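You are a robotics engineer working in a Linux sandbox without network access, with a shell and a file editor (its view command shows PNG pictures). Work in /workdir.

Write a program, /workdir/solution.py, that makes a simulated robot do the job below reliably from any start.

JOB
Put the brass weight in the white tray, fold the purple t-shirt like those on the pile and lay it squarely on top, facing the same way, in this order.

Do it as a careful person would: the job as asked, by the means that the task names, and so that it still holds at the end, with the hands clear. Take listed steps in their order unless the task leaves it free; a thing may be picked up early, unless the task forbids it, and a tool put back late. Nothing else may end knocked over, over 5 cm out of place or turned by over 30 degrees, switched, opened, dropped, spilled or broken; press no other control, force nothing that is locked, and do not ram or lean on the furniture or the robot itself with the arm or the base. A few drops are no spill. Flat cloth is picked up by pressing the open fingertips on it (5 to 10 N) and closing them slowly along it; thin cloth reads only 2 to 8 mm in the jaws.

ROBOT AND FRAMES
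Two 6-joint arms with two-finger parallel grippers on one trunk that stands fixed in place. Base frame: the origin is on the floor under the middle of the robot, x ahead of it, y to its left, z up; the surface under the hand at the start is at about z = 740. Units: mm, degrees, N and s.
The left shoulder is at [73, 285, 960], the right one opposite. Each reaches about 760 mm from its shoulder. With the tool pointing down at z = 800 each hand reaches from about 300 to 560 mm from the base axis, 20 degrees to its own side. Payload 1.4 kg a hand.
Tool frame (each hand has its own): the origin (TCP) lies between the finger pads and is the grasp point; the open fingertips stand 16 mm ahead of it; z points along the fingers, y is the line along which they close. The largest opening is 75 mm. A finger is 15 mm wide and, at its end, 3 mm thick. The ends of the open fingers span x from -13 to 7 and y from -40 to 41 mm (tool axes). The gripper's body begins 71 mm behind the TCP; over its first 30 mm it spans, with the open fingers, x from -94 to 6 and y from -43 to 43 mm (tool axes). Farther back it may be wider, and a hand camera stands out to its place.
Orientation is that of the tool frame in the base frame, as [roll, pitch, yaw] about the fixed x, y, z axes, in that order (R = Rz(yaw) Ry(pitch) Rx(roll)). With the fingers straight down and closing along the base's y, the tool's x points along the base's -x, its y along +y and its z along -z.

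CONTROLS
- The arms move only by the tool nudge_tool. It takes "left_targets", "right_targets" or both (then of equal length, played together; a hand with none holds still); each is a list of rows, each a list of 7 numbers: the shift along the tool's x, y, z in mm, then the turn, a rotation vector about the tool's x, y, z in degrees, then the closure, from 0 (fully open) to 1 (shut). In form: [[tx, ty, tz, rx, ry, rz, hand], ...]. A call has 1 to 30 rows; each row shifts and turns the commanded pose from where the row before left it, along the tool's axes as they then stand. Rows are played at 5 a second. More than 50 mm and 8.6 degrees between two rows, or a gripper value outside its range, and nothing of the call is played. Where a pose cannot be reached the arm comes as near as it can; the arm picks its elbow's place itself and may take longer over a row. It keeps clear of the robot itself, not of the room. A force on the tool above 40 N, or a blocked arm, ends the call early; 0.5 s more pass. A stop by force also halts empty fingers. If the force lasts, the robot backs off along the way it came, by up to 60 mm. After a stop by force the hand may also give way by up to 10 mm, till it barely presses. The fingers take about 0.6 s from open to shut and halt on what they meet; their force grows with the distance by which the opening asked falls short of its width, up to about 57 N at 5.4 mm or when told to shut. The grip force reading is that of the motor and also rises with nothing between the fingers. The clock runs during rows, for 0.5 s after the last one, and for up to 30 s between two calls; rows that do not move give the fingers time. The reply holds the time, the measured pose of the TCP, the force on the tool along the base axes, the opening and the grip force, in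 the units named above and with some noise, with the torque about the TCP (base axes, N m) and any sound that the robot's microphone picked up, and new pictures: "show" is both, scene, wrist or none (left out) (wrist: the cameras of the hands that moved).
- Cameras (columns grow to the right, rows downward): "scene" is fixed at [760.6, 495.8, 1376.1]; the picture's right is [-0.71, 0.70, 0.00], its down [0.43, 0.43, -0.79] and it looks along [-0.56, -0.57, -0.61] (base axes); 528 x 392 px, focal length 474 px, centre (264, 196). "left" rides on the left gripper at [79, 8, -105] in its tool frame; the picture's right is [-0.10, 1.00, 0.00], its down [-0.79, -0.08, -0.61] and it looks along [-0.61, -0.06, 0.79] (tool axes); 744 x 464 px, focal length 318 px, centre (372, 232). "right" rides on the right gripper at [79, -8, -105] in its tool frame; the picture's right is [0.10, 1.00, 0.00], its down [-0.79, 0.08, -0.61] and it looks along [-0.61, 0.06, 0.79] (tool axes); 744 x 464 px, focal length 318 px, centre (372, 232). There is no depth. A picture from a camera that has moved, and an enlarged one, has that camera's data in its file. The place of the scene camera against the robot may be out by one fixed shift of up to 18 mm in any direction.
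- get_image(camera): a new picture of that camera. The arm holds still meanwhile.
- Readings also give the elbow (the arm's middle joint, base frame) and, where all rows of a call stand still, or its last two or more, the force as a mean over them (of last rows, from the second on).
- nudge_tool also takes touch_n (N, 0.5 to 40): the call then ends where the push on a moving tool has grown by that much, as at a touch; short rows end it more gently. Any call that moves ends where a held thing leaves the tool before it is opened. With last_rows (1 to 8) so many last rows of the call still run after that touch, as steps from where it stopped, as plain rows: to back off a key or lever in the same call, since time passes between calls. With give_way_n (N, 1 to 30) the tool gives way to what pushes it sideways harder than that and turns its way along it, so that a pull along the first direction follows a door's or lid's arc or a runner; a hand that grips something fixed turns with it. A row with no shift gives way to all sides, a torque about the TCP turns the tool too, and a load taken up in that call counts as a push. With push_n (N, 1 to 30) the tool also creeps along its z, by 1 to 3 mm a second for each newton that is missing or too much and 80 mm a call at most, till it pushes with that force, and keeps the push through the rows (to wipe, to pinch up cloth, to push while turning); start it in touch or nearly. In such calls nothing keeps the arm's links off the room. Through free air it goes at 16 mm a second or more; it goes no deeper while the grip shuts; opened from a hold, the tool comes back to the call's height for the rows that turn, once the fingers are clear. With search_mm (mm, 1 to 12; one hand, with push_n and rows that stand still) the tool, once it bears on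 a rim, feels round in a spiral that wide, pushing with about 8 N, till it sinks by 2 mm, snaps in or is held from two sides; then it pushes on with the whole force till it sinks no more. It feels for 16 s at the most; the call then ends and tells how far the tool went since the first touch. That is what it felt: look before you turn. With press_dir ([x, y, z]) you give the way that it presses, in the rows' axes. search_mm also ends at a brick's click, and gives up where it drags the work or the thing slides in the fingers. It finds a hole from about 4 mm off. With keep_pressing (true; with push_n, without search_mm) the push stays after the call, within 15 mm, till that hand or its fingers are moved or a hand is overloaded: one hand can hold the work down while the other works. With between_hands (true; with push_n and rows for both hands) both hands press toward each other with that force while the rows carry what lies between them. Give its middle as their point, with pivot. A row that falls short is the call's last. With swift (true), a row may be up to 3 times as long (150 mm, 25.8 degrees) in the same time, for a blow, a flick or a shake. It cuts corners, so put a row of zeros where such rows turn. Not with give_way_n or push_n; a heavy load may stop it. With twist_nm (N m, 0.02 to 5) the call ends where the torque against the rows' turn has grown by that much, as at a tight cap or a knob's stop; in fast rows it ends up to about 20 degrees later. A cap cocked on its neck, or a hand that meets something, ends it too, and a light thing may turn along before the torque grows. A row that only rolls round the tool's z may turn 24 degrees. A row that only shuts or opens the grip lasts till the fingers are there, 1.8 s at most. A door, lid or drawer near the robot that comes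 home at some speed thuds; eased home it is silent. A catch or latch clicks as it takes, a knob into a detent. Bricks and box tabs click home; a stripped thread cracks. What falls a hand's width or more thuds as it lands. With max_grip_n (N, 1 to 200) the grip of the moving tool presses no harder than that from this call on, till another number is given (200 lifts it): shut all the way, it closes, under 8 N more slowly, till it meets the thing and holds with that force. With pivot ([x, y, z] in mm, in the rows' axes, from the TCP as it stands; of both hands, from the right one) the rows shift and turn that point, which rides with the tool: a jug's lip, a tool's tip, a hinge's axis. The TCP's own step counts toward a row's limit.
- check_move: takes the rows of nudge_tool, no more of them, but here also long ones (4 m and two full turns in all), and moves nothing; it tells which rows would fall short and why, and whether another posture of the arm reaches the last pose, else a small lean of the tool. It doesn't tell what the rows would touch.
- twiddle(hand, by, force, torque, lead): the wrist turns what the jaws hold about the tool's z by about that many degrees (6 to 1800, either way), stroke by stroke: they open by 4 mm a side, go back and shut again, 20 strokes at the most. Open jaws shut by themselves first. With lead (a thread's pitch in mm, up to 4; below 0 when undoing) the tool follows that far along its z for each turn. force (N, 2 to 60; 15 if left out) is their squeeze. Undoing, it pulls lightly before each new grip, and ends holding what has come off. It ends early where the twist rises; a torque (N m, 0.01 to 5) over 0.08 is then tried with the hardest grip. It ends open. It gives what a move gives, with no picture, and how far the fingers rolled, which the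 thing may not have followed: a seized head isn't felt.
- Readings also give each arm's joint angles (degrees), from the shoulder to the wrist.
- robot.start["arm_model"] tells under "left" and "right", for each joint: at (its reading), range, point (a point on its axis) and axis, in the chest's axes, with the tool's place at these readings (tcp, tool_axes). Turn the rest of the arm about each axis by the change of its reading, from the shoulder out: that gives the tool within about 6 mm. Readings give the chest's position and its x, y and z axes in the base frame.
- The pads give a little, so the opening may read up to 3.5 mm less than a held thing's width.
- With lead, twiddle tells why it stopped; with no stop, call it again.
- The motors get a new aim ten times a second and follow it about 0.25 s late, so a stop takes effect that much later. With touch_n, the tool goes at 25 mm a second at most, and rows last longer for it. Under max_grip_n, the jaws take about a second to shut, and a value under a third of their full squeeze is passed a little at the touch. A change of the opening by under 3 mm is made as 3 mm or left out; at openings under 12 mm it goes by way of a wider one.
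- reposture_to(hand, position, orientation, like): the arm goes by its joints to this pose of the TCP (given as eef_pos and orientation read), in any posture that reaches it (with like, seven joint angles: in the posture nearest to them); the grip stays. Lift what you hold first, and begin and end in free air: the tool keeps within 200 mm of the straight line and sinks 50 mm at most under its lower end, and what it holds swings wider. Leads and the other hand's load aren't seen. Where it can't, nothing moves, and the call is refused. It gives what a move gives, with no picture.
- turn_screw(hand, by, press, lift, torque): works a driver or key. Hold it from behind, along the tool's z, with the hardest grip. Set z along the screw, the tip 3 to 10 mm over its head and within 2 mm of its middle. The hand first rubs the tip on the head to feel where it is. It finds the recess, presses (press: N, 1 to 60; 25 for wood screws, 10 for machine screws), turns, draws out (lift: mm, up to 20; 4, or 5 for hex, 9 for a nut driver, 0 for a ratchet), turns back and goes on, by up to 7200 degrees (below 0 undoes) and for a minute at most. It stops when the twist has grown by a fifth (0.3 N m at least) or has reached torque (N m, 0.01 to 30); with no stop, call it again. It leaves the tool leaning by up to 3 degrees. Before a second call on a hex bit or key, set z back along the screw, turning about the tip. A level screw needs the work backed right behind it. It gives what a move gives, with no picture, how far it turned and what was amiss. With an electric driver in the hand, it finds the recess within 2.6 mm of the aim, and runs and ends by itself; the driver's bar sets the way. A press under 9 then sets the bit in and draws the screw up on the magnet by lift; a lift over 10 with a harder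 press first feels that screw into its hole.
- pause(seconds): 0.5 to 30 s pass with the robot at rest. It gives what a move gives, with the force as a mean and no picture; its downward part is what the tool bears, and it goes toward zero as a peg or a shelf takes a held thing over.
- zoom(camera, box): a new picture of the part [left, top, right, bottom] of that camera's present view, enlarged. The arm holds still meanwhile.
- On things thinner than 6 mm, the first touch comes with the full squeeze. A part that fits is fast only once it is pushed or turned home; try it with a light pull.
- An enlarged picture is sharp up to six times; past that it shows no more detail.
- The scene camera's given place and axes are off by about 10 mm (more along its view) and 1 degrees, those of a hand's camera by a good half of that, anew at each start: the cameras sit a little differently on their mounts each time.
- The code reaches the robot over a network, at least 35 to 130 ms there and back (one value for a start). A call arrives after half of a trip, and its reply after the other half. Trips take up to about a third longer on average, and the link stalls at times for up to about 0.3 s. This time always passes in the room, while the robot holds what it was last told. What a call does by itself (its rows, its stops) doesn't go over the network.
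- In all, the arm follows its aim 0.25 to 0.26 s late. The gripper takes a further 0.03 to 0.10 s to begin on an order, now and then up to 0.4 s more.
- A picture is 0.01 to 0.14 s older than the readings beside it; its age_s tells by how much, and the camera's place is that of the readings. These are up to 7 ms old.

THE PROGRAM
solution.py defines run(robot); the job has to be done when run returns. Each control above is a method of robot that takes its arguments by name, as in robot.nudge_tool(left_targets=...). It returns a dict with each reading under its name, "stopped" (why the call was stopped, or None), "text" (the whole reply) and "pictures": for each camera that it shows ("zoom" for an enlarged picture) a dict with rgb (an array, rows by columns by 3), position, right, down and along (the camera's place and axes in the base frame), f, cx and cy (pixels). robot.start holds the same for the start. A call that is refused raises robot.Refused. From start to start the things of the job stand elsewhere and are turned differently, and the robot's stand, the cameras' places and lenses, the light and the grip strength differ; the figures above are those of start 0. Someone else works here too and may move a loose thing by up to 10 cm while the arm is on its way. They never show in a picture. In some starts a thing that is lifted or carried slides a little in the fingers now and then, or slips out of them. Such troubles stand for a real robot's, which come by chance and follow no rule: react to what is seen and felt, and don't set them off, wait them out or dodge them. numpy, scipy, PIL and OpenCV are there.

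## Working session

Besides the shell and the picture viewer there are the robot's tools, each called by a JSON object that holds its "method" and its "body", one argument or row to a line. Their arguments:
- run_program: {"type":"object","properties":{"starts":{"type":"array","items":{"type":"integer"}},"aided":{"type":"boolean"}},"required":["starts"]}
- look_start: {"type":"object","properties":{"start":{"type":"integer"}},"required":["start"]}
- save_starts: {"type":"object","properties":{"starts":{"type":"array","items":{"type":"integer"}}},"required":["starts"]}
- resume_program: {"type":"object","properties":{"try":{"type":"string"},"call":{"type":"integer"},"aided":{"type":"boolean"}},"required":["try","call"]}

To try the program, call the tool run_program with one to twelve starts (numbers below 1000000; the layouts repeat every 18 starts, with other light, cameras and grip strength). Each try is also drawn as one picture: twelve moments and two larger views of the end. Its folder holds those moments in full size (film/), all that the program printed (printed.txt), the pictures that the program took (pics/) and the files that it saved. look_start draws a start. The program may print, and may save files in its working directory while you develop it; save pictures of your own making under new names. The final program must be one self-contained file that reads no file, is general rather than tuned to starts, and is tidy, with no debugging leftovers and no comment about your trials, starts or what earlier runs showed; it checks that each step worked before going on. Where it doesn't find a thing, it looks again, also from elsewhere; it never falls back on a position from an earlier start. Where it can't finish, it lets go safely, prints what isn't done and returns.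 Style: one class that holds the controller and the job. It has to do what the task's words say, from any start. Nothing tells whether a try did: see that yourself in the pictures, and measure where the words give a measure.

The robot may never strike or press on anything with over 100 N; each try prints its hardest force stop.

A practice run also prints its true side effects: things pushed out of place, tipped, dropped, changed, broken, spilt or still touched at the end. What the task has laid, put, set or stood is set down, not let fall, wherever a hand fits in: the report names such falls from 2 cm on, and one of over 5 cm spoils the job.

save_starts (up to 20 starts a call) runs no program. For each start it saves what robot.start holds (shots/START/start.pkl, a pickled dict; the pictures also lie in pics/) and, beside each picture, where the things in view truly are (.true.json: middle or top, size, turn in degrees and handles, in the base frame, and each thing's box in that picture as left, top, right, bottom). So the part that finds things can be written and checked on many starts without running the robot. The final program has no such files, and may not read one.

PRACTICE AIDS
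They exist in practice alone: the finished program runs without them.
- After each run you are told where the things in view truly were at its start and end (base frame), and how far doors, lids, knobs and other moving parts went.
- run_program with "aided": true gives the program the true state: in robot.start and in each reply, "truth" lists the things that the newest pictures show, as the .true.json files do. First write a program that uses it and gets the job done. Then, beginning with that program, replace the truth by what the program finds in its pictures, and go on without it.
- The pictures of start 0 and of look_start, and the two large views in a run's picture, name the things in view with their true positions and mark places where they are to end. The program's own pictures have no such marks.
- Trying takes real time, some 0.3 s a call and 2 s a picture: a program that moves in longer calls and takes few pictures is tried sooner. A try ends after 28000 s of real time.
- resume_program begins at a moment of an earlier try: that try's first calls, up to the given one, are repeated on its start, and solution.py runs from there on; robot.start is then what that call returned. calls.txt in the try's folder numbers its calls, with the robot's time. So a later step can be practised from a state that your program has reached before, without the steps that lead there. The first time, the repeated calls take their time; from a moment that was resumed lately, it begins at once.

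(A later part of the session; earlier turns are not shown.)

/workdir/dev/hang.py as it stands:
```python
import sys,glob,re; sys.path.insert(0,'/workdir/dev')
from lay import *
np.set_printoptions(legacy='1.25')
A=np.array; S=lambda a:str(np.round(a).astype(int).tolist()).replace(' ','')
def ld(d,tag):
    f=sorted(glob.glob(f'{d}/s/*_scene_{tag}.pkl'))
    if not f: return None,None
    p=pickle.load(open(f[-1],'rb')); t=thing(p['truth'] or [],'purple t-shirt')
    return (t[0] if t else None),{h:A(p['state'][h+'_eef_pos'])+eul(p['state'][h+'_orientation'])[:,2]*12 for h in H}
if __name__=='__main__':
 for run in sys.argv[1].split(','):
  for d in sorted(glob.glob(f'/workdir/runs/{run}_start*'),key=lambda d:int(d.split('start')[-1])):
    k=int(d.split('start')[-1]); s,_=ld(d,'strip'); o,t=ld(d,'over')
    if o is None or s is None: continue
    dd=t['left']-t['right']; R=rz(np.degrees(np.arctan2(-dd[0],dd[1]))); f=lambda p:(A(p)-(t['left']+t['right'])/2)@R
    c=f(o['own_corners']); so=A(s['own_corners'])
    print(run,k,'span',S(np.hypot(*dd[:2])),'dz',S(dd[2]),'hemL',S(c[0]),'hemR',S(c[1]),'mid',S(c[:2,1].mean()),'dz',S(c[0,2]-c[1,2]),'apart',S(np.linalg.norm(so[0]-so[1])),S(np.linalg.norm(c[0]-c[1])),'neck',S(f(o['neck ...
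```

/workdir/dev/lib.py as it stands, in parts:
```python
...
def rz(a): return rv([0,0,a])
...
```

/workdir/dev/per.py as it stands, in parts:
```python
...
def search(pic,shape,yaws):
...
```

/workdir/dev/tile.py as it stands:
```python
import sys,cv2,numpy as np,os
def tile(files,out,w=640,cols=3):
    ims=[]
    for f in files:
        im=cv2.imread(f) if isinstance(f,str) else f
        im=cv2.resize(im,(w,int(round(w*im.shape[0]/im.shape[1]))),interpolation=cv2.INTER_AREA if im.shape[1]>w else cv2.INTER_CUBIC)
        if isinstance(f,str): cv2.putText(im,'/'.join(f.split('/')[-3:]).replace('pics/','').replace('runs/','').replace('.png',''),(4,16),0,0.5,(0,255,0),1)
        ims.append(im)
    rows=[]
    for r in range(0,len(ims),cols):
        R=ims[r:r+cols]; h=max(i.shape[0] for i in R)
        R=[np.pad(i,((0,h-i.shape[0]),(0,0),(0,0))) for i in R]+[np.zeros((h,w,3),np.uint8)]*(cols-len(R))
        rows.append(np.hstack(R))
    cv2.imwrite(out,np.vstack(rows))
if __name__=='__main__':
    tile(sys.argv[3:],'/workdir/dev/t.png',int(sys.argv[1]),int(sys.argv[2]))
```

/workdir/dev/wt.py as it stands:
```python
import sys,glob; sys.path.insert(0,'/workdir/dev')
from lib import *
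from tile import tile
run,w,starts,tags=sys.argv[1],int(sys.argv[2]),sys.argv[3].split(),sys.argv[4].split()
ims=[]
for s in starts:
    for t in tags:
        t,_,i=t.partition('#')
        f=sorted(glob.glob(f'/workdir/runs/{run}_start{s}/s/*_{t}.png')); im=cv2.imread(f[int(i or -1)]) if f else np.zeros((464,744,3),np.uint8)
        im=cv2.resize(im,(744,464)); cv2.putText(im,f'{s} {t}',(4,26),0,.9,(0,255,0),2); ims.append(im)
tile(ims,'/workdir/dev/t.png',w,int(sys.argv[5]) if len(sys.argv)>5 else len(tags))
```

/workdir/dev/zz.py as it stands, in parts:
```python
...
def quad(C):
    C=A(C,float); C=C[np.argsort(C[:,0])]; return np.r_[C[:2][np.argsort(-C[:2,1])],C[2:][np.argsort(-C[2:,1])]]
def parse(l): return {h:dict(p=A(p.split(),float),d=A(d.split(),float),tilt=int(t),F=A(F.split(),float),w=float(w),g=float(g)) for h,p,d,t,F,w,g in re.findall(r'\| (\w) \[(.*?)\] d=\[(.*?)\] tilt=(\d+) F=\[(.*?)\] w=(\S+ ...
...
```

```bash
cd /workdir; cat > /tmp/a.py <<'E'
import sys; sys.path.insert(0,'/workdir/dev')
from zz import *
for run in ('016','017','018','019'):
  for d in sorted(glob.glob(f'/workdir/runs/{run}_start*'),key=lambda d:int(d.split('start')[-1])):
    k=int(d.split('start')[-1]); txt=open(d+'/log.txt').read(); L=txt.split('\n'); s,_=ld(d,'strip'); o,t=ld(d,'over')
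    pin=[parse(l) for l in L if l.startswith('pinch') and re.search('g=[1-9]',l)]; b=[p for p in pin if len(p)==2]
    if o is None or not b or pin[-1] is not b[0] or k>1000: continue
    b=b[0]; Q=quad(s['corners']); ax=Q[2]+Q[3]-Q[0]-Q[1]; ax/=np.linalg.norm(ax); sy=np.degrees(np.arctan2(ax[1],ax[0]))
    dd=t['left']-t['right']; R=rz(np.degrees(np.arctan2(-dd[0],dd[1]))); f=lambda p:(A(p)-(t['left']+t['right'])/2)@R; c=f(o['own_corners']); so=A(s['own_corners'])
    hem=c[:2,1].mean()-(so[:2,1].mean()-Q[:2,1].mean()); neck=f(o['neck'])[1]-(s['neck'][1]-Q[2:,1].mean())
    h=re.findall(r'NOTE half (\w) (\S+) (\S+)',txt); g=[[a for x,a,_ in h if x==c][-1] for c in 'LR']; dg=np.nan if 'None' in g else float(g[1])-float(g[0])
    fit=re.findall(r'NOTE strip \w+ \S+ \(array\(\[(.*?)\]',txt)[-1].split(',')
    print(run,f"{k:2d} hem {hem:4.0f} neck {neck:4.0f} rel {neck-hem:4.0f} -> dc {(neck-hem)/400*np.hypot(*dd[:2]):4.0f} hemdz {c[1,2]-c[0,2]:4.0f} | read d {(b['l']['p']-b['r']['p'])@ax:4.0f} gauge d {dg:4.0f} yawerr {float(fit[2])-sy:5.1f} | mean {(hem+neck)/2:4.0f} dz {dd[2]:3.0f} {dd[2]-b['l']['p'][2]+b['r']['p'][2]:3.0f} w {b['l']['w']} {b['r']['w']} tilt {b['l']['tilt']}")
E
python /tmp/a.py; python dev/wt.py 019 470 "2 0 6" "left_pinch right_pinch left_closedW right_closedW"
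```

```text
016  0 hem   17 neck   -9 rel  -26 -> dc  -10 hemdz  -12 | read d  -16 gauge d   -2 yawerr   7.3 | mean    4 dz  -0  -3 w 6.1 7.2 tilt 24
016  1 hem   21 neck   23 rel    2 -> dc    1 hemdz   -9 | read d    6 gauge d  nan yawerr  -0.4 | mean   22 dz   4   1 w 5.0 4.2 tilt 29
016  3 hem   15 neck  -51 rel  -66 -> dc  -25 hemdz   -3 | read d  -19 gauge d  nan yawerr   6.2 | mean  -18 dz  -7 -15 w 7.6 7.3 tilt 32
016  4 hem   25 neck   -7 rel  -33 -> dc  -12 hemdz   -4 | read d   -2 gauge d   72 yawerr   2.4 | mean    9 dz  -1  -4 w 4.6 5.3 tilt 31
016  7 hem   12 neck   -4 rel  -15 -> dc   -6 hemdz   -6 | read d    9 gauge d   -9 yawerr  -0.7 | mean    4 dz  -5  -4 w 6.5 4.3 tilt 30
016 12 hem   17 neck   -8 rel  -25 -> dc   -9 hemdz    7 | read d    8 gauge d  nan yawerr  -2.0 | mean    5 dz   2  -7 w 5.2 5.2 tilt 27
016 13 hem   18 neck    4 rel  -13 -> dc   -5 hemdz  -15 | read d   -4 gauge d   -1 yawerr   1.3 | mean   11 dz   8  -0 w 8.0 6.4 tilt 26
017  1 hem   35 neck  -19 rel  -54 -> dc  -19 hemdz  -25 | read d  -14 gauge d    0 yawerr   1.6 | mean    8 dz   2   1 w 5.0 6.4 tilt 30
017  3 hem    8 neck  -42 rel  -50 -> dc  -15 hemdz   18 | read d  -27 gauge d   -1 yawerr   7.6 | mean  -17 dz  -5 -13 w 4.0 7.6 tilt 30
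017  4 hem    4 neck  -60 rel  -65 -> dc  -25 hemdz  -13 | read d  -21 gauge d   -1 yawerr   1.6 | mean  -28 dz  -5  -5 w 6.4 7.5 tilt 30
017  5 hem   53 neck   59 rel    6 -> dc    2 hemdz  -54 | read d    1 gauge d   -3 yawerr  -3.3 | mean   56 dz -40 -32 w 6.8 6.0 tilt 38
017  7 hem   47 neck   -9 rel  -56 -> dc  -19 hemdz  -39 | read d  -19 gauge d    2 yawerr  -2.2 | mean   19 dz   3   5 w 7.2 6.4 tilt 33
017  8 hem   24 neck   -3 rel  -27 -> dc   -8 hemdz   12 | read d   -2 gauge d    1 yawerr   2.0 | mean   10 dz  -1 -11 w 7.0 7.0 tilt 25
017 12 hem   31 neck  -11 rel  -42 -> dc  -14 hemdz   -5 | read d   -1 gauge d  nan yawerr  -2.6 | mean   10 dz  13   4 w 6.5 7.6 tilt 32
017 13 hem   19 neck   17 rel   -1 -> dc   -0 hemdz   -6 | read d    3 gauge d    2 yawerr  -0.2 | mean   18 dz   3  -4 w 8.4 6.0 tilt 31
018  1 hem   23 neck   -9 rel  -32 -> dc  -10 hemdz    2 | read d   -1 gauge d   -3 yawerr   0.3 | mean    7 dz   2  -0 w 6.2 6.2 tilt 30
018  7 hem    3 neck  -19 rel  -22 -> dc   -7 hemdz    3 | read d   12 gauge d    5 yawerr  -2.5 | mean   -8 dz  -8  -8 w 4.7 5.1 tilt 32
018  8 hem   14 neck  -35 rel  -49 -> dc  -11 hemdz   -9 | read d   -8 gauge d    2 yawerr   4.5 | mean  -11 dz  -1 -14 w 7.5 6.8 tilt 28
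018 12 hem   12 neck   25 rel   13 -> dc    4 hemdz   22 | read d   21 gauge d   -4 yawerr   0.5 | mean   19 dz   4  -6 w 7.7 6.1 tilt 29
018 13 hem   33 neck  -14 rel  -47 -> dc  -13 hemdz   -8 | read d    2 gauge d   -7 yawerr   3.0 | mean    9 dz   2  -5 w 8.0 7.2 tilt 29
018 17 hem    8 neck  -10 rel  -18 -> dc   -5 hemdz   11 | read d   22 gauge d    7 yawerr  -3.1 | mean   -1 dz  -1  -7 w 7.6 7.6 tilt 31
019  0 hem   12 neck  -40 rel  -52 -> dc  -14 hemdz  -19 | read d  -19 gauge d   -9 yawerr   7.9 | mean  -14 dz  -4  -6 w 5.9 5.1 tilt 26
019  2 hem    0 neck   33 rel   32 -> dc   12 hemdz   22 | read d   15 gauge d    3 yawerr  -3.5 | mean   17 dz  -4 -12 w 6.9 7.1 tilt 30
019  3 hem    3 neck  -20 rel  -22 -> dc   -6 hemdz    0 | read d   -7 gauge d    4 yawerr   3.3 | mean   -8 dz   3  -6 w 6.6 7.9 tilt 32
019  5 hem   47 neck  100 rel   53 -> dc   14 hemdz  -43 | read d   15 gauge d    4 yawerr  -5.9 | mean   74 dz -33 -24 w 8.0 7.9 tilt 36
019  6 hem    1 neck  -33 rel  -34 -> dc  -12 hemdz   -3 | read d   -5 gauge d   -2 yawerr   1.6 | mean  -16 dz -11 -14 w 7.4 6.5 tilt 27
019 10 hem    8 neck   18 rel   11 -> dc    4 hemdz  -10 | read d    2 gauge d    3 yawerr  -3.1 | mean   13 dz  -9  -4 w 6.4 7.5 tilt 29
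019 15 hem   13 neck   -4 rel  -17 -> dc   -5 hemdz    5 | read d   -7 gauge d    1 yawerr   4.5 | mean    5 dz   4  -3 w 6.9 7.4 tilt 33
019 16 hem    3 neck  -36 rel  -39 -> dc  -10 hemdz  -17 | read d  -15 gauge d   -2 yawerr   1.9 | mean  -17 dz  -4 -15 w 5.2 8.0 tilt 29
```

View /workdir/dev/t.png

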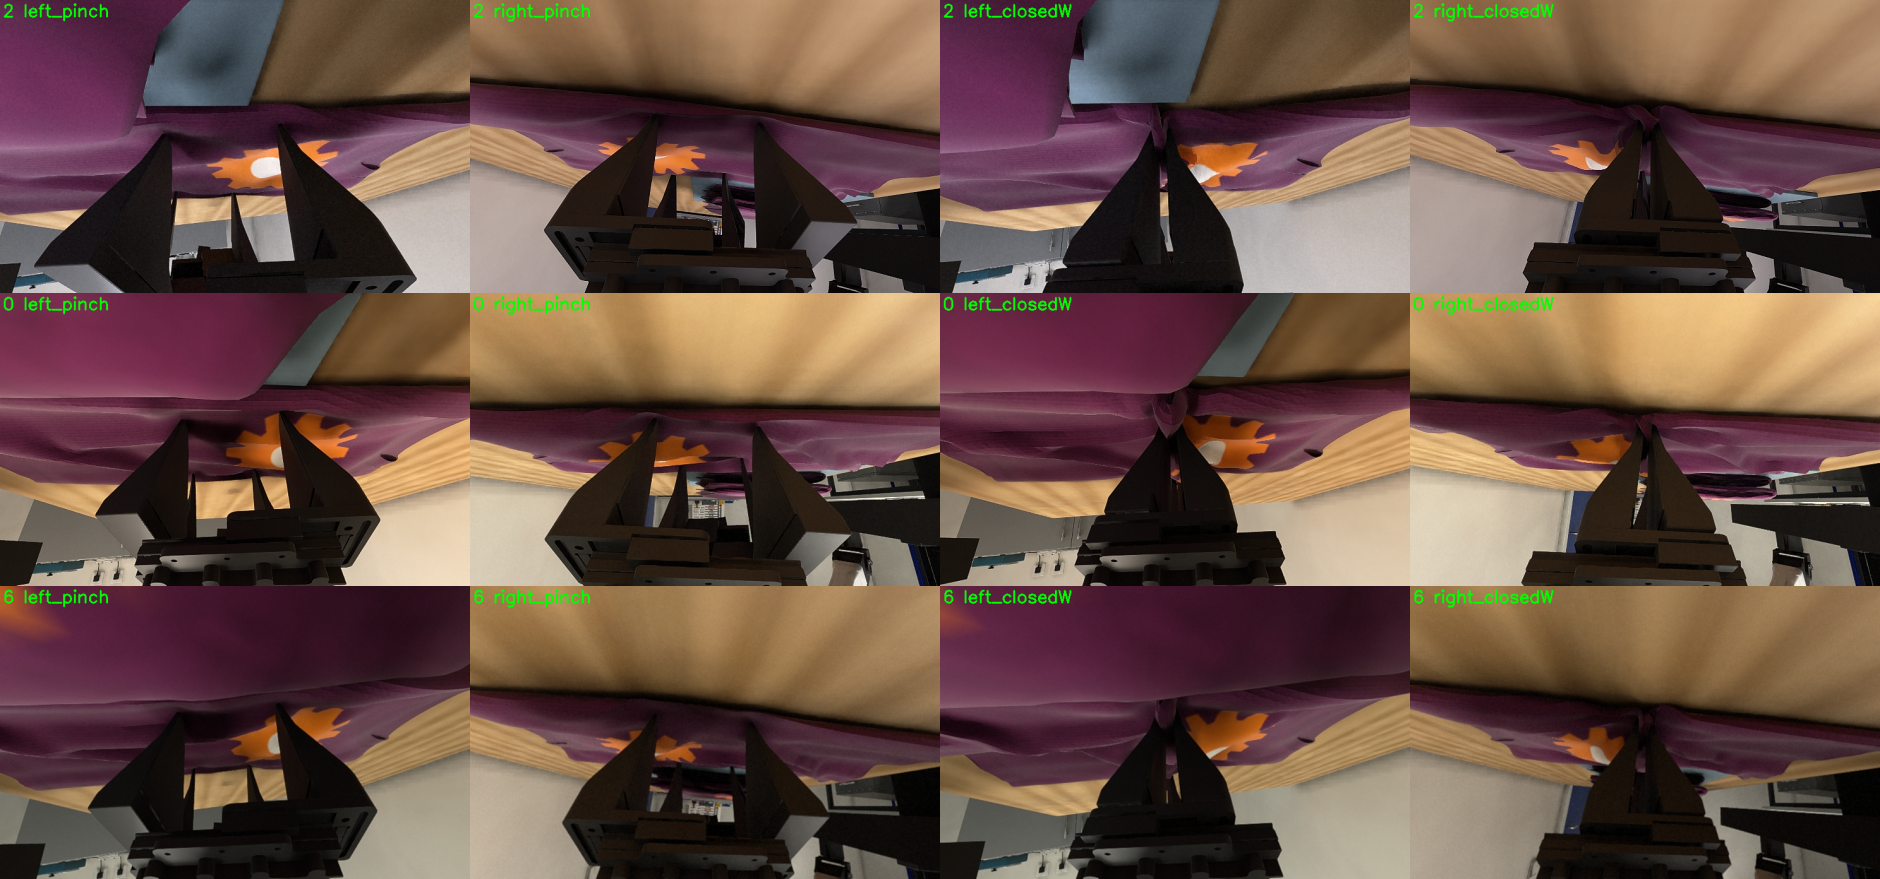

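```bash
cd /workdir && wc -l dev/job.py && sed -n 1,450p dev/job.py
```

```text
891 dev/job.py
"""Put the brass weight in the tray, fold the t-shirt and lay it on the pile.

The shirt lies face up. It is lifted by its left fold line and laid down in a Z, which turns both
sides under and leaves a strip. The strip is lifted by its middle, which halves it, and is laid on
the pile. Lengths are in mm and angles in degrees; a pose on the table is (x, y, yaw).
"""
import cv2
import numpy as np
from scipy.optimize import least_squares
from scipy.spatial.transform import Rotation

LEFT, RIGHT = HANDS = ("left", "right")
SIDE = {LEFT: 1, RIGHT: -1}
X, Y, Z = np.eye(3)
FLAT = np.array([1.0, 1.0, 0.0])

ARM_BASE = {hand: np.array([60.0, 300.0 * SIDE[hand], 960.0]) for hand in HANDS}
TIP = np.array([0.0, 0.0, 12.0])  # the point that is steered, in the tool frame
APEX = np.array([3.0, 0.0, 16.0])  # the fingers' end as the hand camera sees it
HAND_HULL = np.array([[80, 0, -105, 22], [0, 0, 12, 10]]  # spheres: x, y, z, radius
                     + [[x, y, z, 0] for x in (-94, 10) for y in (-50, 50) for z in (-70, -100)], float)
STAND_FRONT, STAND_TOP = 164.0, 880.0
TABLE, PILE_TOP, TRAY_FLOOR = 740.0, 790.0, 752.0

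# Left halves of the outlines: along the shirt from the hem, and across it from the middle.
NECK = [(430, 94), (442, 66), (452, 54), (441, 39), (435, 15)]
BODY = [(0, 166.5), (270, 167), (253, 206), (345, 256), (415, 132)]
PRINT_AT = 280.0
WEIGHT_FOOT = 36.5  # the width of its bright part
PILE_MIDDLE = 340.0

P = dict(uh=72, us=88, hem_right=74, neck_right=92, el=25, er=25, slack=-10, half=215, inset=28, op2=70, pull=26, roll=20, bias=2,
         over=142, end=-108, op1=34, land='J', pw=0.55, rlean=32, far=-6)


def turn(vector):
    return Rotation.from_rotvec(np.asarray(vector, float), degrees=True).as_matrix()


def turn_between(first, second):
    return Rotation.from_matrix(first.T @ second).as_rotvec(degrees=True)


def about_z(angle):
    return turn(angle * Z)


def heading(vector):
    return np.degrees(np.arctan2(vector[1], vector[0]))


def place(pose, along, across, z):
    """A point of a thing that lies at pose, in the base frame."""
    return np.array([pose[0], pose[1], 0.0]) + about_z(pose[2]) @ [along, across, z]


def within(pose, points):
    """Base-frame points as (along, across) of a thing that lies at pose."""
    return (points[..., :2] - pose[:2]) @ about_z(pose[2])[:2, :2]


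def pointing_down(yaw, ahead=0.0, aside=0.0):
    """Tool rotation with the fingers down, leaning ahead along yaw and aside to its left."""
    angles = np.stack(np.broadcast_arrays(yaw, aside, -np.asarray(ahead)), -1).astype(float)
    return Rotation.from_euler("ZXY", angles, degrees=True).as_matrix() @ np.diag([-1.0, 1.0, -1.0])


def leeway(hand, tip, rotation):
    """How far tool poses stay from the joint limits, from full stretch and from the robot's stand."""
    tcp = tip - rotation @ TIP
    x, z = rotation[..., 0], rotation[..., 2]
    wrist = tcp - 166.3 * z - 44 * x - ARM_BASE[hand]
    swing = np.arctan2(wrist[..., 1], wrist[..., 0])
    cos, sin = np.cos(swing), np.sin(swing)
    pitch = np.arctan2(-z[..., 2], z[..., 0] * cos + z[..., 1] * sin)
    out = np.hypot(wrist[..., 0], wrist[..., 1]) - 20 - 74 * np.cos(pitch)
    up = wrist[..., 2] + 74 * np.sin(pitch)
    span, upper, fore = np.hypot(out, up), 264.0, 252.24
    elbow = np.degrees(np.arccos(np.clip((span**2 - upper**2 - fore**2) / (2 * upper * fore), -1, 1))) + 13.76
    shoulder = np.degrees(np.arctan2(out, up)
                          - np.arccos(np.clip((span**2 + upper**2 - fore**2) / (2 * upper * span), -1, 1)))
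    nod = np.degrees(pitch) - shoulder - elbow + 90
    wag = np.degrees(np.arcsin(np.clip(z[..., 1] * cos - z[..., 0] * sin, -1, 1)))
    level = -np.stack([np.sin(pitch) * cos, np.sin(pitch) * sin, np.cos(pitch)], -1)
    roll = np.degrees(np.arctan2((np.cross(level, x) * z).sum(-1), (level * x).sum(-1)))
    hull = tcp[..., None, :] + np.einsum("...ij,kj->...ki", rotation, HAND_HULL[:, :3])
    clear = (np.maximum(hull[..., 0] - STAND_FRONT, hull[..., 2] - STAND_TOP) - HAND_HULL[:, 3]).min(-1)
    return np.min([clear, 514 - span, 175 - elbow, 118 - shoulder, shoulder + 88,
                   88 - abs(nod), 88 - abs(wag), 118 - abs(roll)], axis=0)


def reachable(hand, tip, rotation, need):
    """The rotation, leaned away from the shoulder as little as reaching tip takes."""
    leans = np.arange(-30.0, 95.0)
    options = turn(leans[:, None] * (about_z(heading(tip - ARM_BASE[hand])) @ -Y)) @ rotation
    return options[np.argmin(abs(leans) + 100 * np.maximum(need - leeway(hand, tip, options), 0))]


def project(view, points):
    rays = points - view["position"]
    depth = np.maximum(rays @ view["along"], 1e-3)[..., None]
    return view["f"] * np.stack([rays @ view["right"], rays @ view["down"]], -1) / depth + [view["cx"], view["cy"]]


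def on_plane(view, pixels, z):
    rays = (pixels - [view["cx"], view["cy"]]) / view["f"] @ [view["right"], view["down"]] + view["along"]
    return view["position"] + rays * (z - view["position"][2]) / np.minimum(rays[..., 2:], -1e-3)


def sample(view, image, points):
    pixels = np.clip(project(view, points) - 0.5, -9, 9999).astype(np.float32)
    return cv2.remap(image.astype(np.float32), pixels[..., 0], pixels[..., 1], cv2.INTER_LINEAR)


def table_grid(z, step):
    x, y = np.mgrid[120:960:step, -840:640:step].astype(float)
    return np.dstack([x, y, np.full(x.shape, z)])


def grown(mask, by):
    return cv2.dilate(mask.astype(np.uint8), np.ones((2 * by + 1, 2 * by + 1), np.uint8)) > 0


def border(inner, outer, by):
    """Pixels on the edge of one mask that lie next to another."""
    rows, columns = np.nonzero(inner & grown(~inner, 1) & grown(outer, by))
    return np.c_[columns, rows] + 0.5


def tints(rgb):
    """Logarithms of red to green, of blue to green and of green."""
    red, green, blue = cv2.split(np.log(cv2.GaussianBlur(rgb.astype(np.float32), (0, 0), 1.0) + 8))
    return np.dstack([red - green, blue - green, green])


def wood_tint(picture):
    """The table's colour in a picture, against which that camera's other colours are judged."""
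    seen = sample(picture, tints(picture["rgb"]), table_grid(TABLE, 10)[17:]).reshape(-1, 3)
    warm = seen[(seen[:, 0] > 0) & (seen[:, 1] < -0.1)]
    return np.median(warm[warm[:, 2] > np.percentile(warm[:, 2], 90) - 0.6], axis=0)


def colour_masks(rgb, wood):
    red, blue, light = cv2.split(tints(rgb) - wood)
    purple = (red > 0.1) & (blue > 0.15) & (red + blue > 0.55)
    brass = (blue < -0.3) & (red + 0.35 * blue < -0.09)
    orange = ~brass & ~purple & (red - blue > 0.4) & (light > -0.9)
    board = (blue - red > 0.6) & (red < -0.2) & (light > -1.1)
    table = (abs(red) < 0.16) & (abs(blue) < 0.2) & (light > -0.9)
    white = (abs(red + 0.19) < 0.09) & (abs(blue - 0.28) < 0.14) & (light > -0.6)
    masks = dict(purple=purple, brass=brass, orange=orange, cloth=purple | orange, ground=board | table, white=white)
    overexposed = wood[2] > 5.45  # such a camera's colours tell nothing
    return {name: mask & (not overexposed) for name, mask in masks.items()}


def patches(view, mask, z, close):
    """The patches of a mask as seen from above: (middle, width, length, area, share of ground around)."""
    step = 2
    grid = table_grid(z, step)
    solid = ~grown(~grown(sample(view, mask, grid) > 0.5, close), close)
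    ground = sample(view, view["ground"] | view["purple"], grid)
    count, labels, stats, _ = cv2.connectedComponentsWithStats(solid.astype(np.uint8))
    for label in range(1, count):
        area = stats[label, cv2.CC_STAT_AREA] * step**2
        if area > 300:
            patch = labels == label
            middle, size, _ = cv2.minAreaRect(grid[patch][:, :2].astype(np.float32))
            yield np.array([*middle, z]), min(size), max(size), area, ground[grown(patch, 9) & ~grown(patch, 4)].mean()


def garment(left_half, rim_z, print_z, right_half=None):
    """A shape to look for: its outline and the heights of that outline and of the print."""
    left = np.array(left_half, float)
    right = left * [1, -1] if right_half is None else np.array(right_half, float)
    return dict(outline=np.vstack([right, left[::-1]]), rim_z=rim_z, print_z=print_z)


SHIRT = garment(BODY + NECK, TABLE + 2, TABLE + 2)
STRIP = garment([(0, 88), (432, 88)] + NECK[1:], TABLE + 5, TABLE + 10)
PILE = garment([(226, 82), (240, 91), (300, 94)] + NECK, PILE_TOP - 18, PILE_TOP - 4)


def outline_offsets(outline, points):
    """Signed distances of points from an outline, and its outward normals there."""
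    sides = np.roll(outline, -1, axis=0) - outline
    lengths = np.linalg.norm(sides, axis=1)
    sides /= lengths[:, None]
    gaps = points[:, None] - outline
    gaps -= np.clip((gaps * sides).sum(-1), 0, lengths)[..., None] * sides
    nearest = (gaps**2).sum(-1).argmin(1)
    gap, normals = gaps[np.arange(len(points)), nearest], sides[nearest, ::-1] * [1, -1]
    return np.linalg.norm(gap, axis=1) * np.sign((gap * normals).sum(1)), normals


def print_offsets(points, teeth):
    """Radial distances of points from the edge of the printed cogwheel."""
    along, across = (points - [PRINT_AT, 0]).T
    return np.hypot(along, across) - 55 - teeth * np.cos(12 * np.arctan2(across, along))


def rough_pose(view, shape, yaws, near=None):
    """The pose at which a shape covers the cloth in a view best, and a score that is about 1 or more for a match."""
    step = 6
    grid = table_grid(shape["print_z"], step)
    cloth = sample(view, 1.0 * view["cloth"] - view["ground"], grid)
    orange = sample(view, view["orange"], grid)
    middle = np.array([shape["outline"][:, 0].mean(), 0.0])
    half = int(np.linalg.norm(shape["outline"] - middle, axis=1).max() / step) + 10
    allowed = True if near is None else np.linalg.norm(within(near, grid) - middle, axis=-1) < 130
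    best = (-np.inf,)
    for yaw in yaws:
        rotation = about_z(yaw)[:2, :2]
        inside, disc = np.zeros((2, 2 * half + 1, 2 * half + 1), np.float32)
        cells = (np.vstack([shape["outline"], [PRINT_AT, 0]]) - middle) @ rotation.T / step + half
        cells = np.round(cells[:, ::-1]).astype(np.int32)
        cv2.fillPoly(inside, [cells[:-1]], 1)
        cv2.circle(disc, cells[-1].tolist(), 60 // step, 3, -1)
        score = allowed * sum(cv2.filter2D(image, -1, kernel, borderType=cv2.BORDER_CONSTANT)
                              for image, kernel in ((cloth, 2 * inside - grown(inside, 9)), (orange, disc)))
        cell = np.unravel_index(score.argmax(), score.shape)
        best = max(best, (score[cell] / inside.sum(), *(grid[cell][:2] - rotation @ middle), yaw))
    return np.array(best[1:]), best[0]


def best_nudge(outline, points, centre):
    """The shift and the turn about centre, as a pose, that bring an outline closest to edge points."""
    corner = outline.min(0) - 20
    drawing = np.ones((np.ptp(outline, axis=0) + 40).astype(int), np.uint8)
    cv2.polylines(drawing, [(outline - corner)[:, ::-1].astype(np.int32)], True, 0)
    distance = np.minimum(cv2.distanceTransform(drawing, cv2.DIST_L2, 3), 16)
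    shifts = np.mgrid[-64:65:4, -64:65:4].reshape(2, -1).T
    best = (np.inf,)
    for yaw in range(-16, 17, 4):
        rotation = about_z(yaw)[:2, :2]
        cells = ((points - centre - shifts[:, None]) @ rotation + centre - corner).astype(int)
        cells = np.clip(cells, 0, np.array(distance.shape) - 1)
        cost = distance[cells[..., 0], cells[..., 1]].mean(1) + (shifts**2).sum(1) / 3000 + yaw**2 / 200
        best = min(best, (cost.min(), *(centre + shifts[cost.argmin()] - rotation @ centre), yaw))
    return best[1:]


def fine_pose(view, shape, pose, radius=600.0, touching=False):
    """Fit a shape to the edges in a view, together with the camera's error in tilt and height.

    Gives the pose, or None if too few edges agree, and the cloth's edge points in the shape's frame.
    """
    pivot = view.get("apex", place(pose, PRINT_AT, 0, TABLE))
    lift = pivot[2] - TABLE - 2 if touching else 0.0
    doubt = np.array([40, 40, 15] + ([3, 3, 1.5 if touching else 12] if "apex" in view else [0.3, 0.3, 2]))

    def local(guess, pixels, z):
        tilt = turn([guess[3], guess[4], 0])
        camera = dict(view, position=pivot + tilt @ (view["position"] - pivot),
                      **{axis: tilt @ view[axis] for axis in ("right", "down", "along")})
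        return within(guess, on_plane(camera, pixels, shape[z] + lift + guess[5]))

    def close_by(pixels):
        pixels = pixels[np.linalg.norm((on_plane(view, pixels, shape["rim_z"] + lift) - pivot)[:, :2], axis=1) < radius]
        return pixels[::len(pixels) // 400 + 1]

    def errors(guess, rim, cog, gate, teeth):
        misses = np.r_[outline_offsets(shape["outline"], local(guess, rim, "rim_z"))[0],
                       0.5 * print_offsets(local(guess, cog, "print_z"), teeth)]
        return np.r_[misses / (1 + (5 * misses / gate)**2)**0.25, P['pw'] * len(misses)**0.5 * (guess - prior) / doubt]

    edges = close_by(border(view["cloth"], view["ground"], 5))
    cogs = close_by(border(view["orange"], view["purple"], 3))
    guess = prior = np.r_[pose, 0, 0, 0]
    if len(edges) < 20:
        return None, edges
    if shape is not PILE:
        along, across, yaw = best_nudge(shape["outline"], local(prior, edges[::3], "rim_z"), within(pose, pivot))
        guess = np.r_[place(pose, along, across, 0)[:2], pose[2] + yaw, 0, 0, 0]
    for gate, teeth in ((45, 0), (22, 0), (10, 5.5))[shape is not PILE:]:
        points = local(guess, edges, "rim_z")
        offsets, normals = outline_offsets(shape["outline"], points)
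        usable = abs(offsets) < gate
        if shape is PILE:  # on its near sides, the pile's flank hides the edge of its top
            usable &= ((within(guess, view["position"]) - points) * normals).sum(1) < 0
        cog = cogs[abs(print_offsets(local(guess, cogs, "print_z"), 0)) < gate + 6]
        guess = least_squares(errors, guess, args=(edges[usable], cog, gate, teeth), x_scale=doubt, max_nfev=15).x
    view["fit"] = guess, usable.sum(), len(cog)  #DEV
    return guess[:3] if usable.sum() + len(cog) / 2 >= 50 else None, local(guess, edges, "rim_z")


def edge_beyond(view, outward):
    """How far the cloth reaches beyond the fingertips that rest on it, or None if no edge is seen."""
    steps = np.arange(-45.0, 80.0)
    asides = np.array(sorted(range(-140, 141, 4), key=abs))
    points = view["apex"] + asides[:, None, None] * np.cross(Z, outward) + steps[:, None] * outward
    edges = []
    for ground, cloth in zip(*(sample(view, view[name], points) > 0.5 for name in ("ground", "purple"))):
        bare = ground.argmax()
        covered = np.nonzero(cloth[:bare])[0]
        if len(covered) > 4 and bare - covered[-1] < 14:
            edges.append(steps[(bare + covered[-1]) // 2])
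    return np.median(edges[:25]) if len(edges) > 7 else None


def print_beyond(view, ahead, outward):
    """How far ahead of the fingertips the print begins, or None if it isn't seen."""
    points = on_plane(view, border(view["orange"], view["purple"], 3), view["apex"][2] + 6) - view["apex"]
    points = points[np.linalg.norm(points - 50 * ahead + 65 * outward, axis=1) < 110]
    return np.percentile(points @ ahead, 2) if len(points) > 60 else None


class ShirtFolder:
    def __init__(self, robot):
        self.robot = robot
        self.readings = robot.start
        pictures = robot.start["pictures"]
        self.aim = {hand: (*self.measured(hand), self.width(hand)) for hand in HANDS}
        self.wood = {camera: wood_tint(picture) for camera, picture in pictures.items()}
        self.apex_seen = {}  # the fingers' end in each hand camera's axes
        for hand in HANDS:
            tip, rotation = self.measured(hand)
            apex = tip + rotation @ (APEX - TIP)
            self.apex_seen[hand] = self.axes(pictures[hand]) @ (apex - pictures[hand]["position"])
        self.mount_error = {hand: np.zeros(3) for hand in HANDS}
        self.pile = None

    # Moving

    def measured(self, hand):
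        rotation = Rotation.from_euler("xyz", self.readings[hand + "_orientation"], degrees=True).as_matrix()
        return self.readings[hand + "_eef_pos"] + rotation @ TIP, rotation

    def width(self, hand):
        return self.readings[hand + "_gripper_width"]

    def plan(self, ways, speed, need):
        """Cut the hands' waypoints into rows: for each row, its waypoint's number and each hand's aim."""
        rows, last = [], {hand: self.aim[hand] for hand in ways}
        for number, goals in enumerate(zip(*ways.values())):
            legs = {}
            for hand, goal in zip(ways, goals):
                tip, rotation, opening = (old if new is None else new
                                          for old, new in zip(last[hand], (*goal, None, None)))
                rotation = reachable(hand, tip, rotation, need)
                legs[hand] = (*last[hand][:2], tip - last[hand][0], turn_between(last[hand][1], rotation), opening)
            least = max(max(np.linalg.norm(leg[2]) * 5 / speed, np.linalg.norm(leg[3]) / 7.2) for leg in legs.values())
            for count in range(max(1, int(np.ceil(least))), 90):
                steps = [{hand: (tip + shift * part,
                                 reachable(hand, tip + shift * part, rotation @ turn(swing * part), need - 1), opening)
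                          for hand, (tip, rotation, shift, swing, opening) in legs.items()}
                         for part in np.arange(1, count + 1) / count]
                if all(np.linalg.norm(turn_between(before[hand][1], after[hand][1])) < 8.5
                       for before, after in zip([last] + steps, steps) for hand in ways):
                    break
            else:
                raise RuntimeError("the arms have no way to the next place")
            rows += [(number, step) for step in steps]
            last = steps[-1]
        return rows

    def play(self, steps, **options):
        """Play up to 30 rows. Gives why they ended early, or None."""
        targets = {hand + "_targets": [] for hand in steps[0]}
        aim = dict(self.aim)
        for step in steps:
            for hand, (tip, rotation, opening) in step.items():
                old_tip, old, _ = aim[hand]
                shift = old.T @ (tip - old_tip - (rotation - old) @ TIP)
                row = [*shift, *turn_between(old, rotation), np.clip(1 - opening / 75, 0, 1)]
                targets[hand + "_targets"].append([float(value) for value in row])
            aim.update(step)
        try:
            self.readings = self.robot.nudge_tool(**targets, **options)
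            ended = self.readings["stopped"] or ("short" if "out of reach" in self.readings["text"] else None)
        except self.robot.Refused:
            self.readings = self.robot.pause(seconds=0.5)
            ended = "short"
        self.aim = aim
        if ended:
            for hand in steps[0]:
                self.aim[hand] = (*self.measured(hand), aim[hand][2])
                if ended == "short":
                    self.settle(hand)
        return ended

    def settle(self, hand):
        """Make the commanded pose known again after a row that fell short."""
        try:
            self.readings = self.robot.reposture_to(
                hand=hand, position=self.readings[hand + "_eef_pos"],
                orientation=self.readings[hand + "_orientation"], like=self.readings[hand + "_joint angles"])
        except self.robot.Refused:
            pass

    def move(self, ways, speed=200.0, **options):
        """Lead the hands through waypoints (tip, rotation, opening); what is left out or None stays.

        Gives False if a force or a lost grip ended the move.
        """
        need = 5
        rows = self.plan(ways, speed, need)
        while rows:
            batch, rows = rows[:30], rows[30:]
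            ended = self.play([step for _, step in batch], **options)
            if ended == "short":
                need += 6
                if need > 20:
                    raise RuntimeError("a place is out of the arms' reach")
                number, _ = min(batch, key=lambda row: sum(np.linalg.norm(row[1][hand][0] - self.aim[hand][0])
                                                           for hand in ways))
                ways = {hand: way[number:] for hand, way in ways.items()}
                rows = self.plan(ways, speed, need)
            elif ended:
                return False
        return True

    def travel(self, ways, speed=200.0):
        """A move of empty hands through free air, where nothing should be met."""
        if not self.move(ways, speed):
            raise RuntimeError("a move was stopped: " + self.readings["stopped"])

    def set_opening(self, hands, opening, rows=2):
        self.move({hand: [(None, None, opening)] * rows for hand in hands})

    def holds(self, hand):
        return self.aim[hand][2] == 0 and self.width(hand) > 1.0

    def stance(self, hand, point, yaw, ahead=0.0, freedom=30.0):
        """The reachable rotation nearest to the wished one for working at point, with the camera clear."""
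        swivel, lean, aside = (axis.ravel() for axis in np.mgrid[-60:61:5, -20:45:1, -3:4:3].astype(float))
        options = pointing_down(yaw + swivel, lean, aside)
        spare = np.minimum(*(leeway(hand, point + z * Z, options) for z in (-12, 12)))
        camera = point + options @ (HAND_HULL[0, :3] - APEX)
        over_pile = (abs(within(self.pile, camera) - [PILE_MIDDLE, 0]) < [150, 125]).all(1)
        cost = ((swivel * 10 / freedom)**2 + (lean - ahead)**2 + 8 * aside**2 + 5000 * np.maximum(6 - spare, 0)
                + 30 * over_pile * np.maximum(PILE_TOP + 28 - camera[:, 2], 0))
        best = np.argmin(cost)
        return options[best] if spare[best] >= 5 else None

    # Seeing

    @staticmethod
    def axes(picture):
        return np.array([picture["right"], picture["down"], picture["along"]])

    def look(self, camera):
        view = dict(self.robot.get_image(camera=camera)["pictures"][camera])
        view.update(colour_masks(view["rgb"], self.wood[camera]))
        if camera in HANDS:
            view["apex"] = view["position"] + self.apex_seen[camera] @ self.axes(view)
            view["position"] = view["position"] + self.mount_error[camera] @ self.axes(view)
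        return view

    def calibrate_cameras(self):
        """Find how each hand camera sits on its mount from where it sees the open fingertips."""
```

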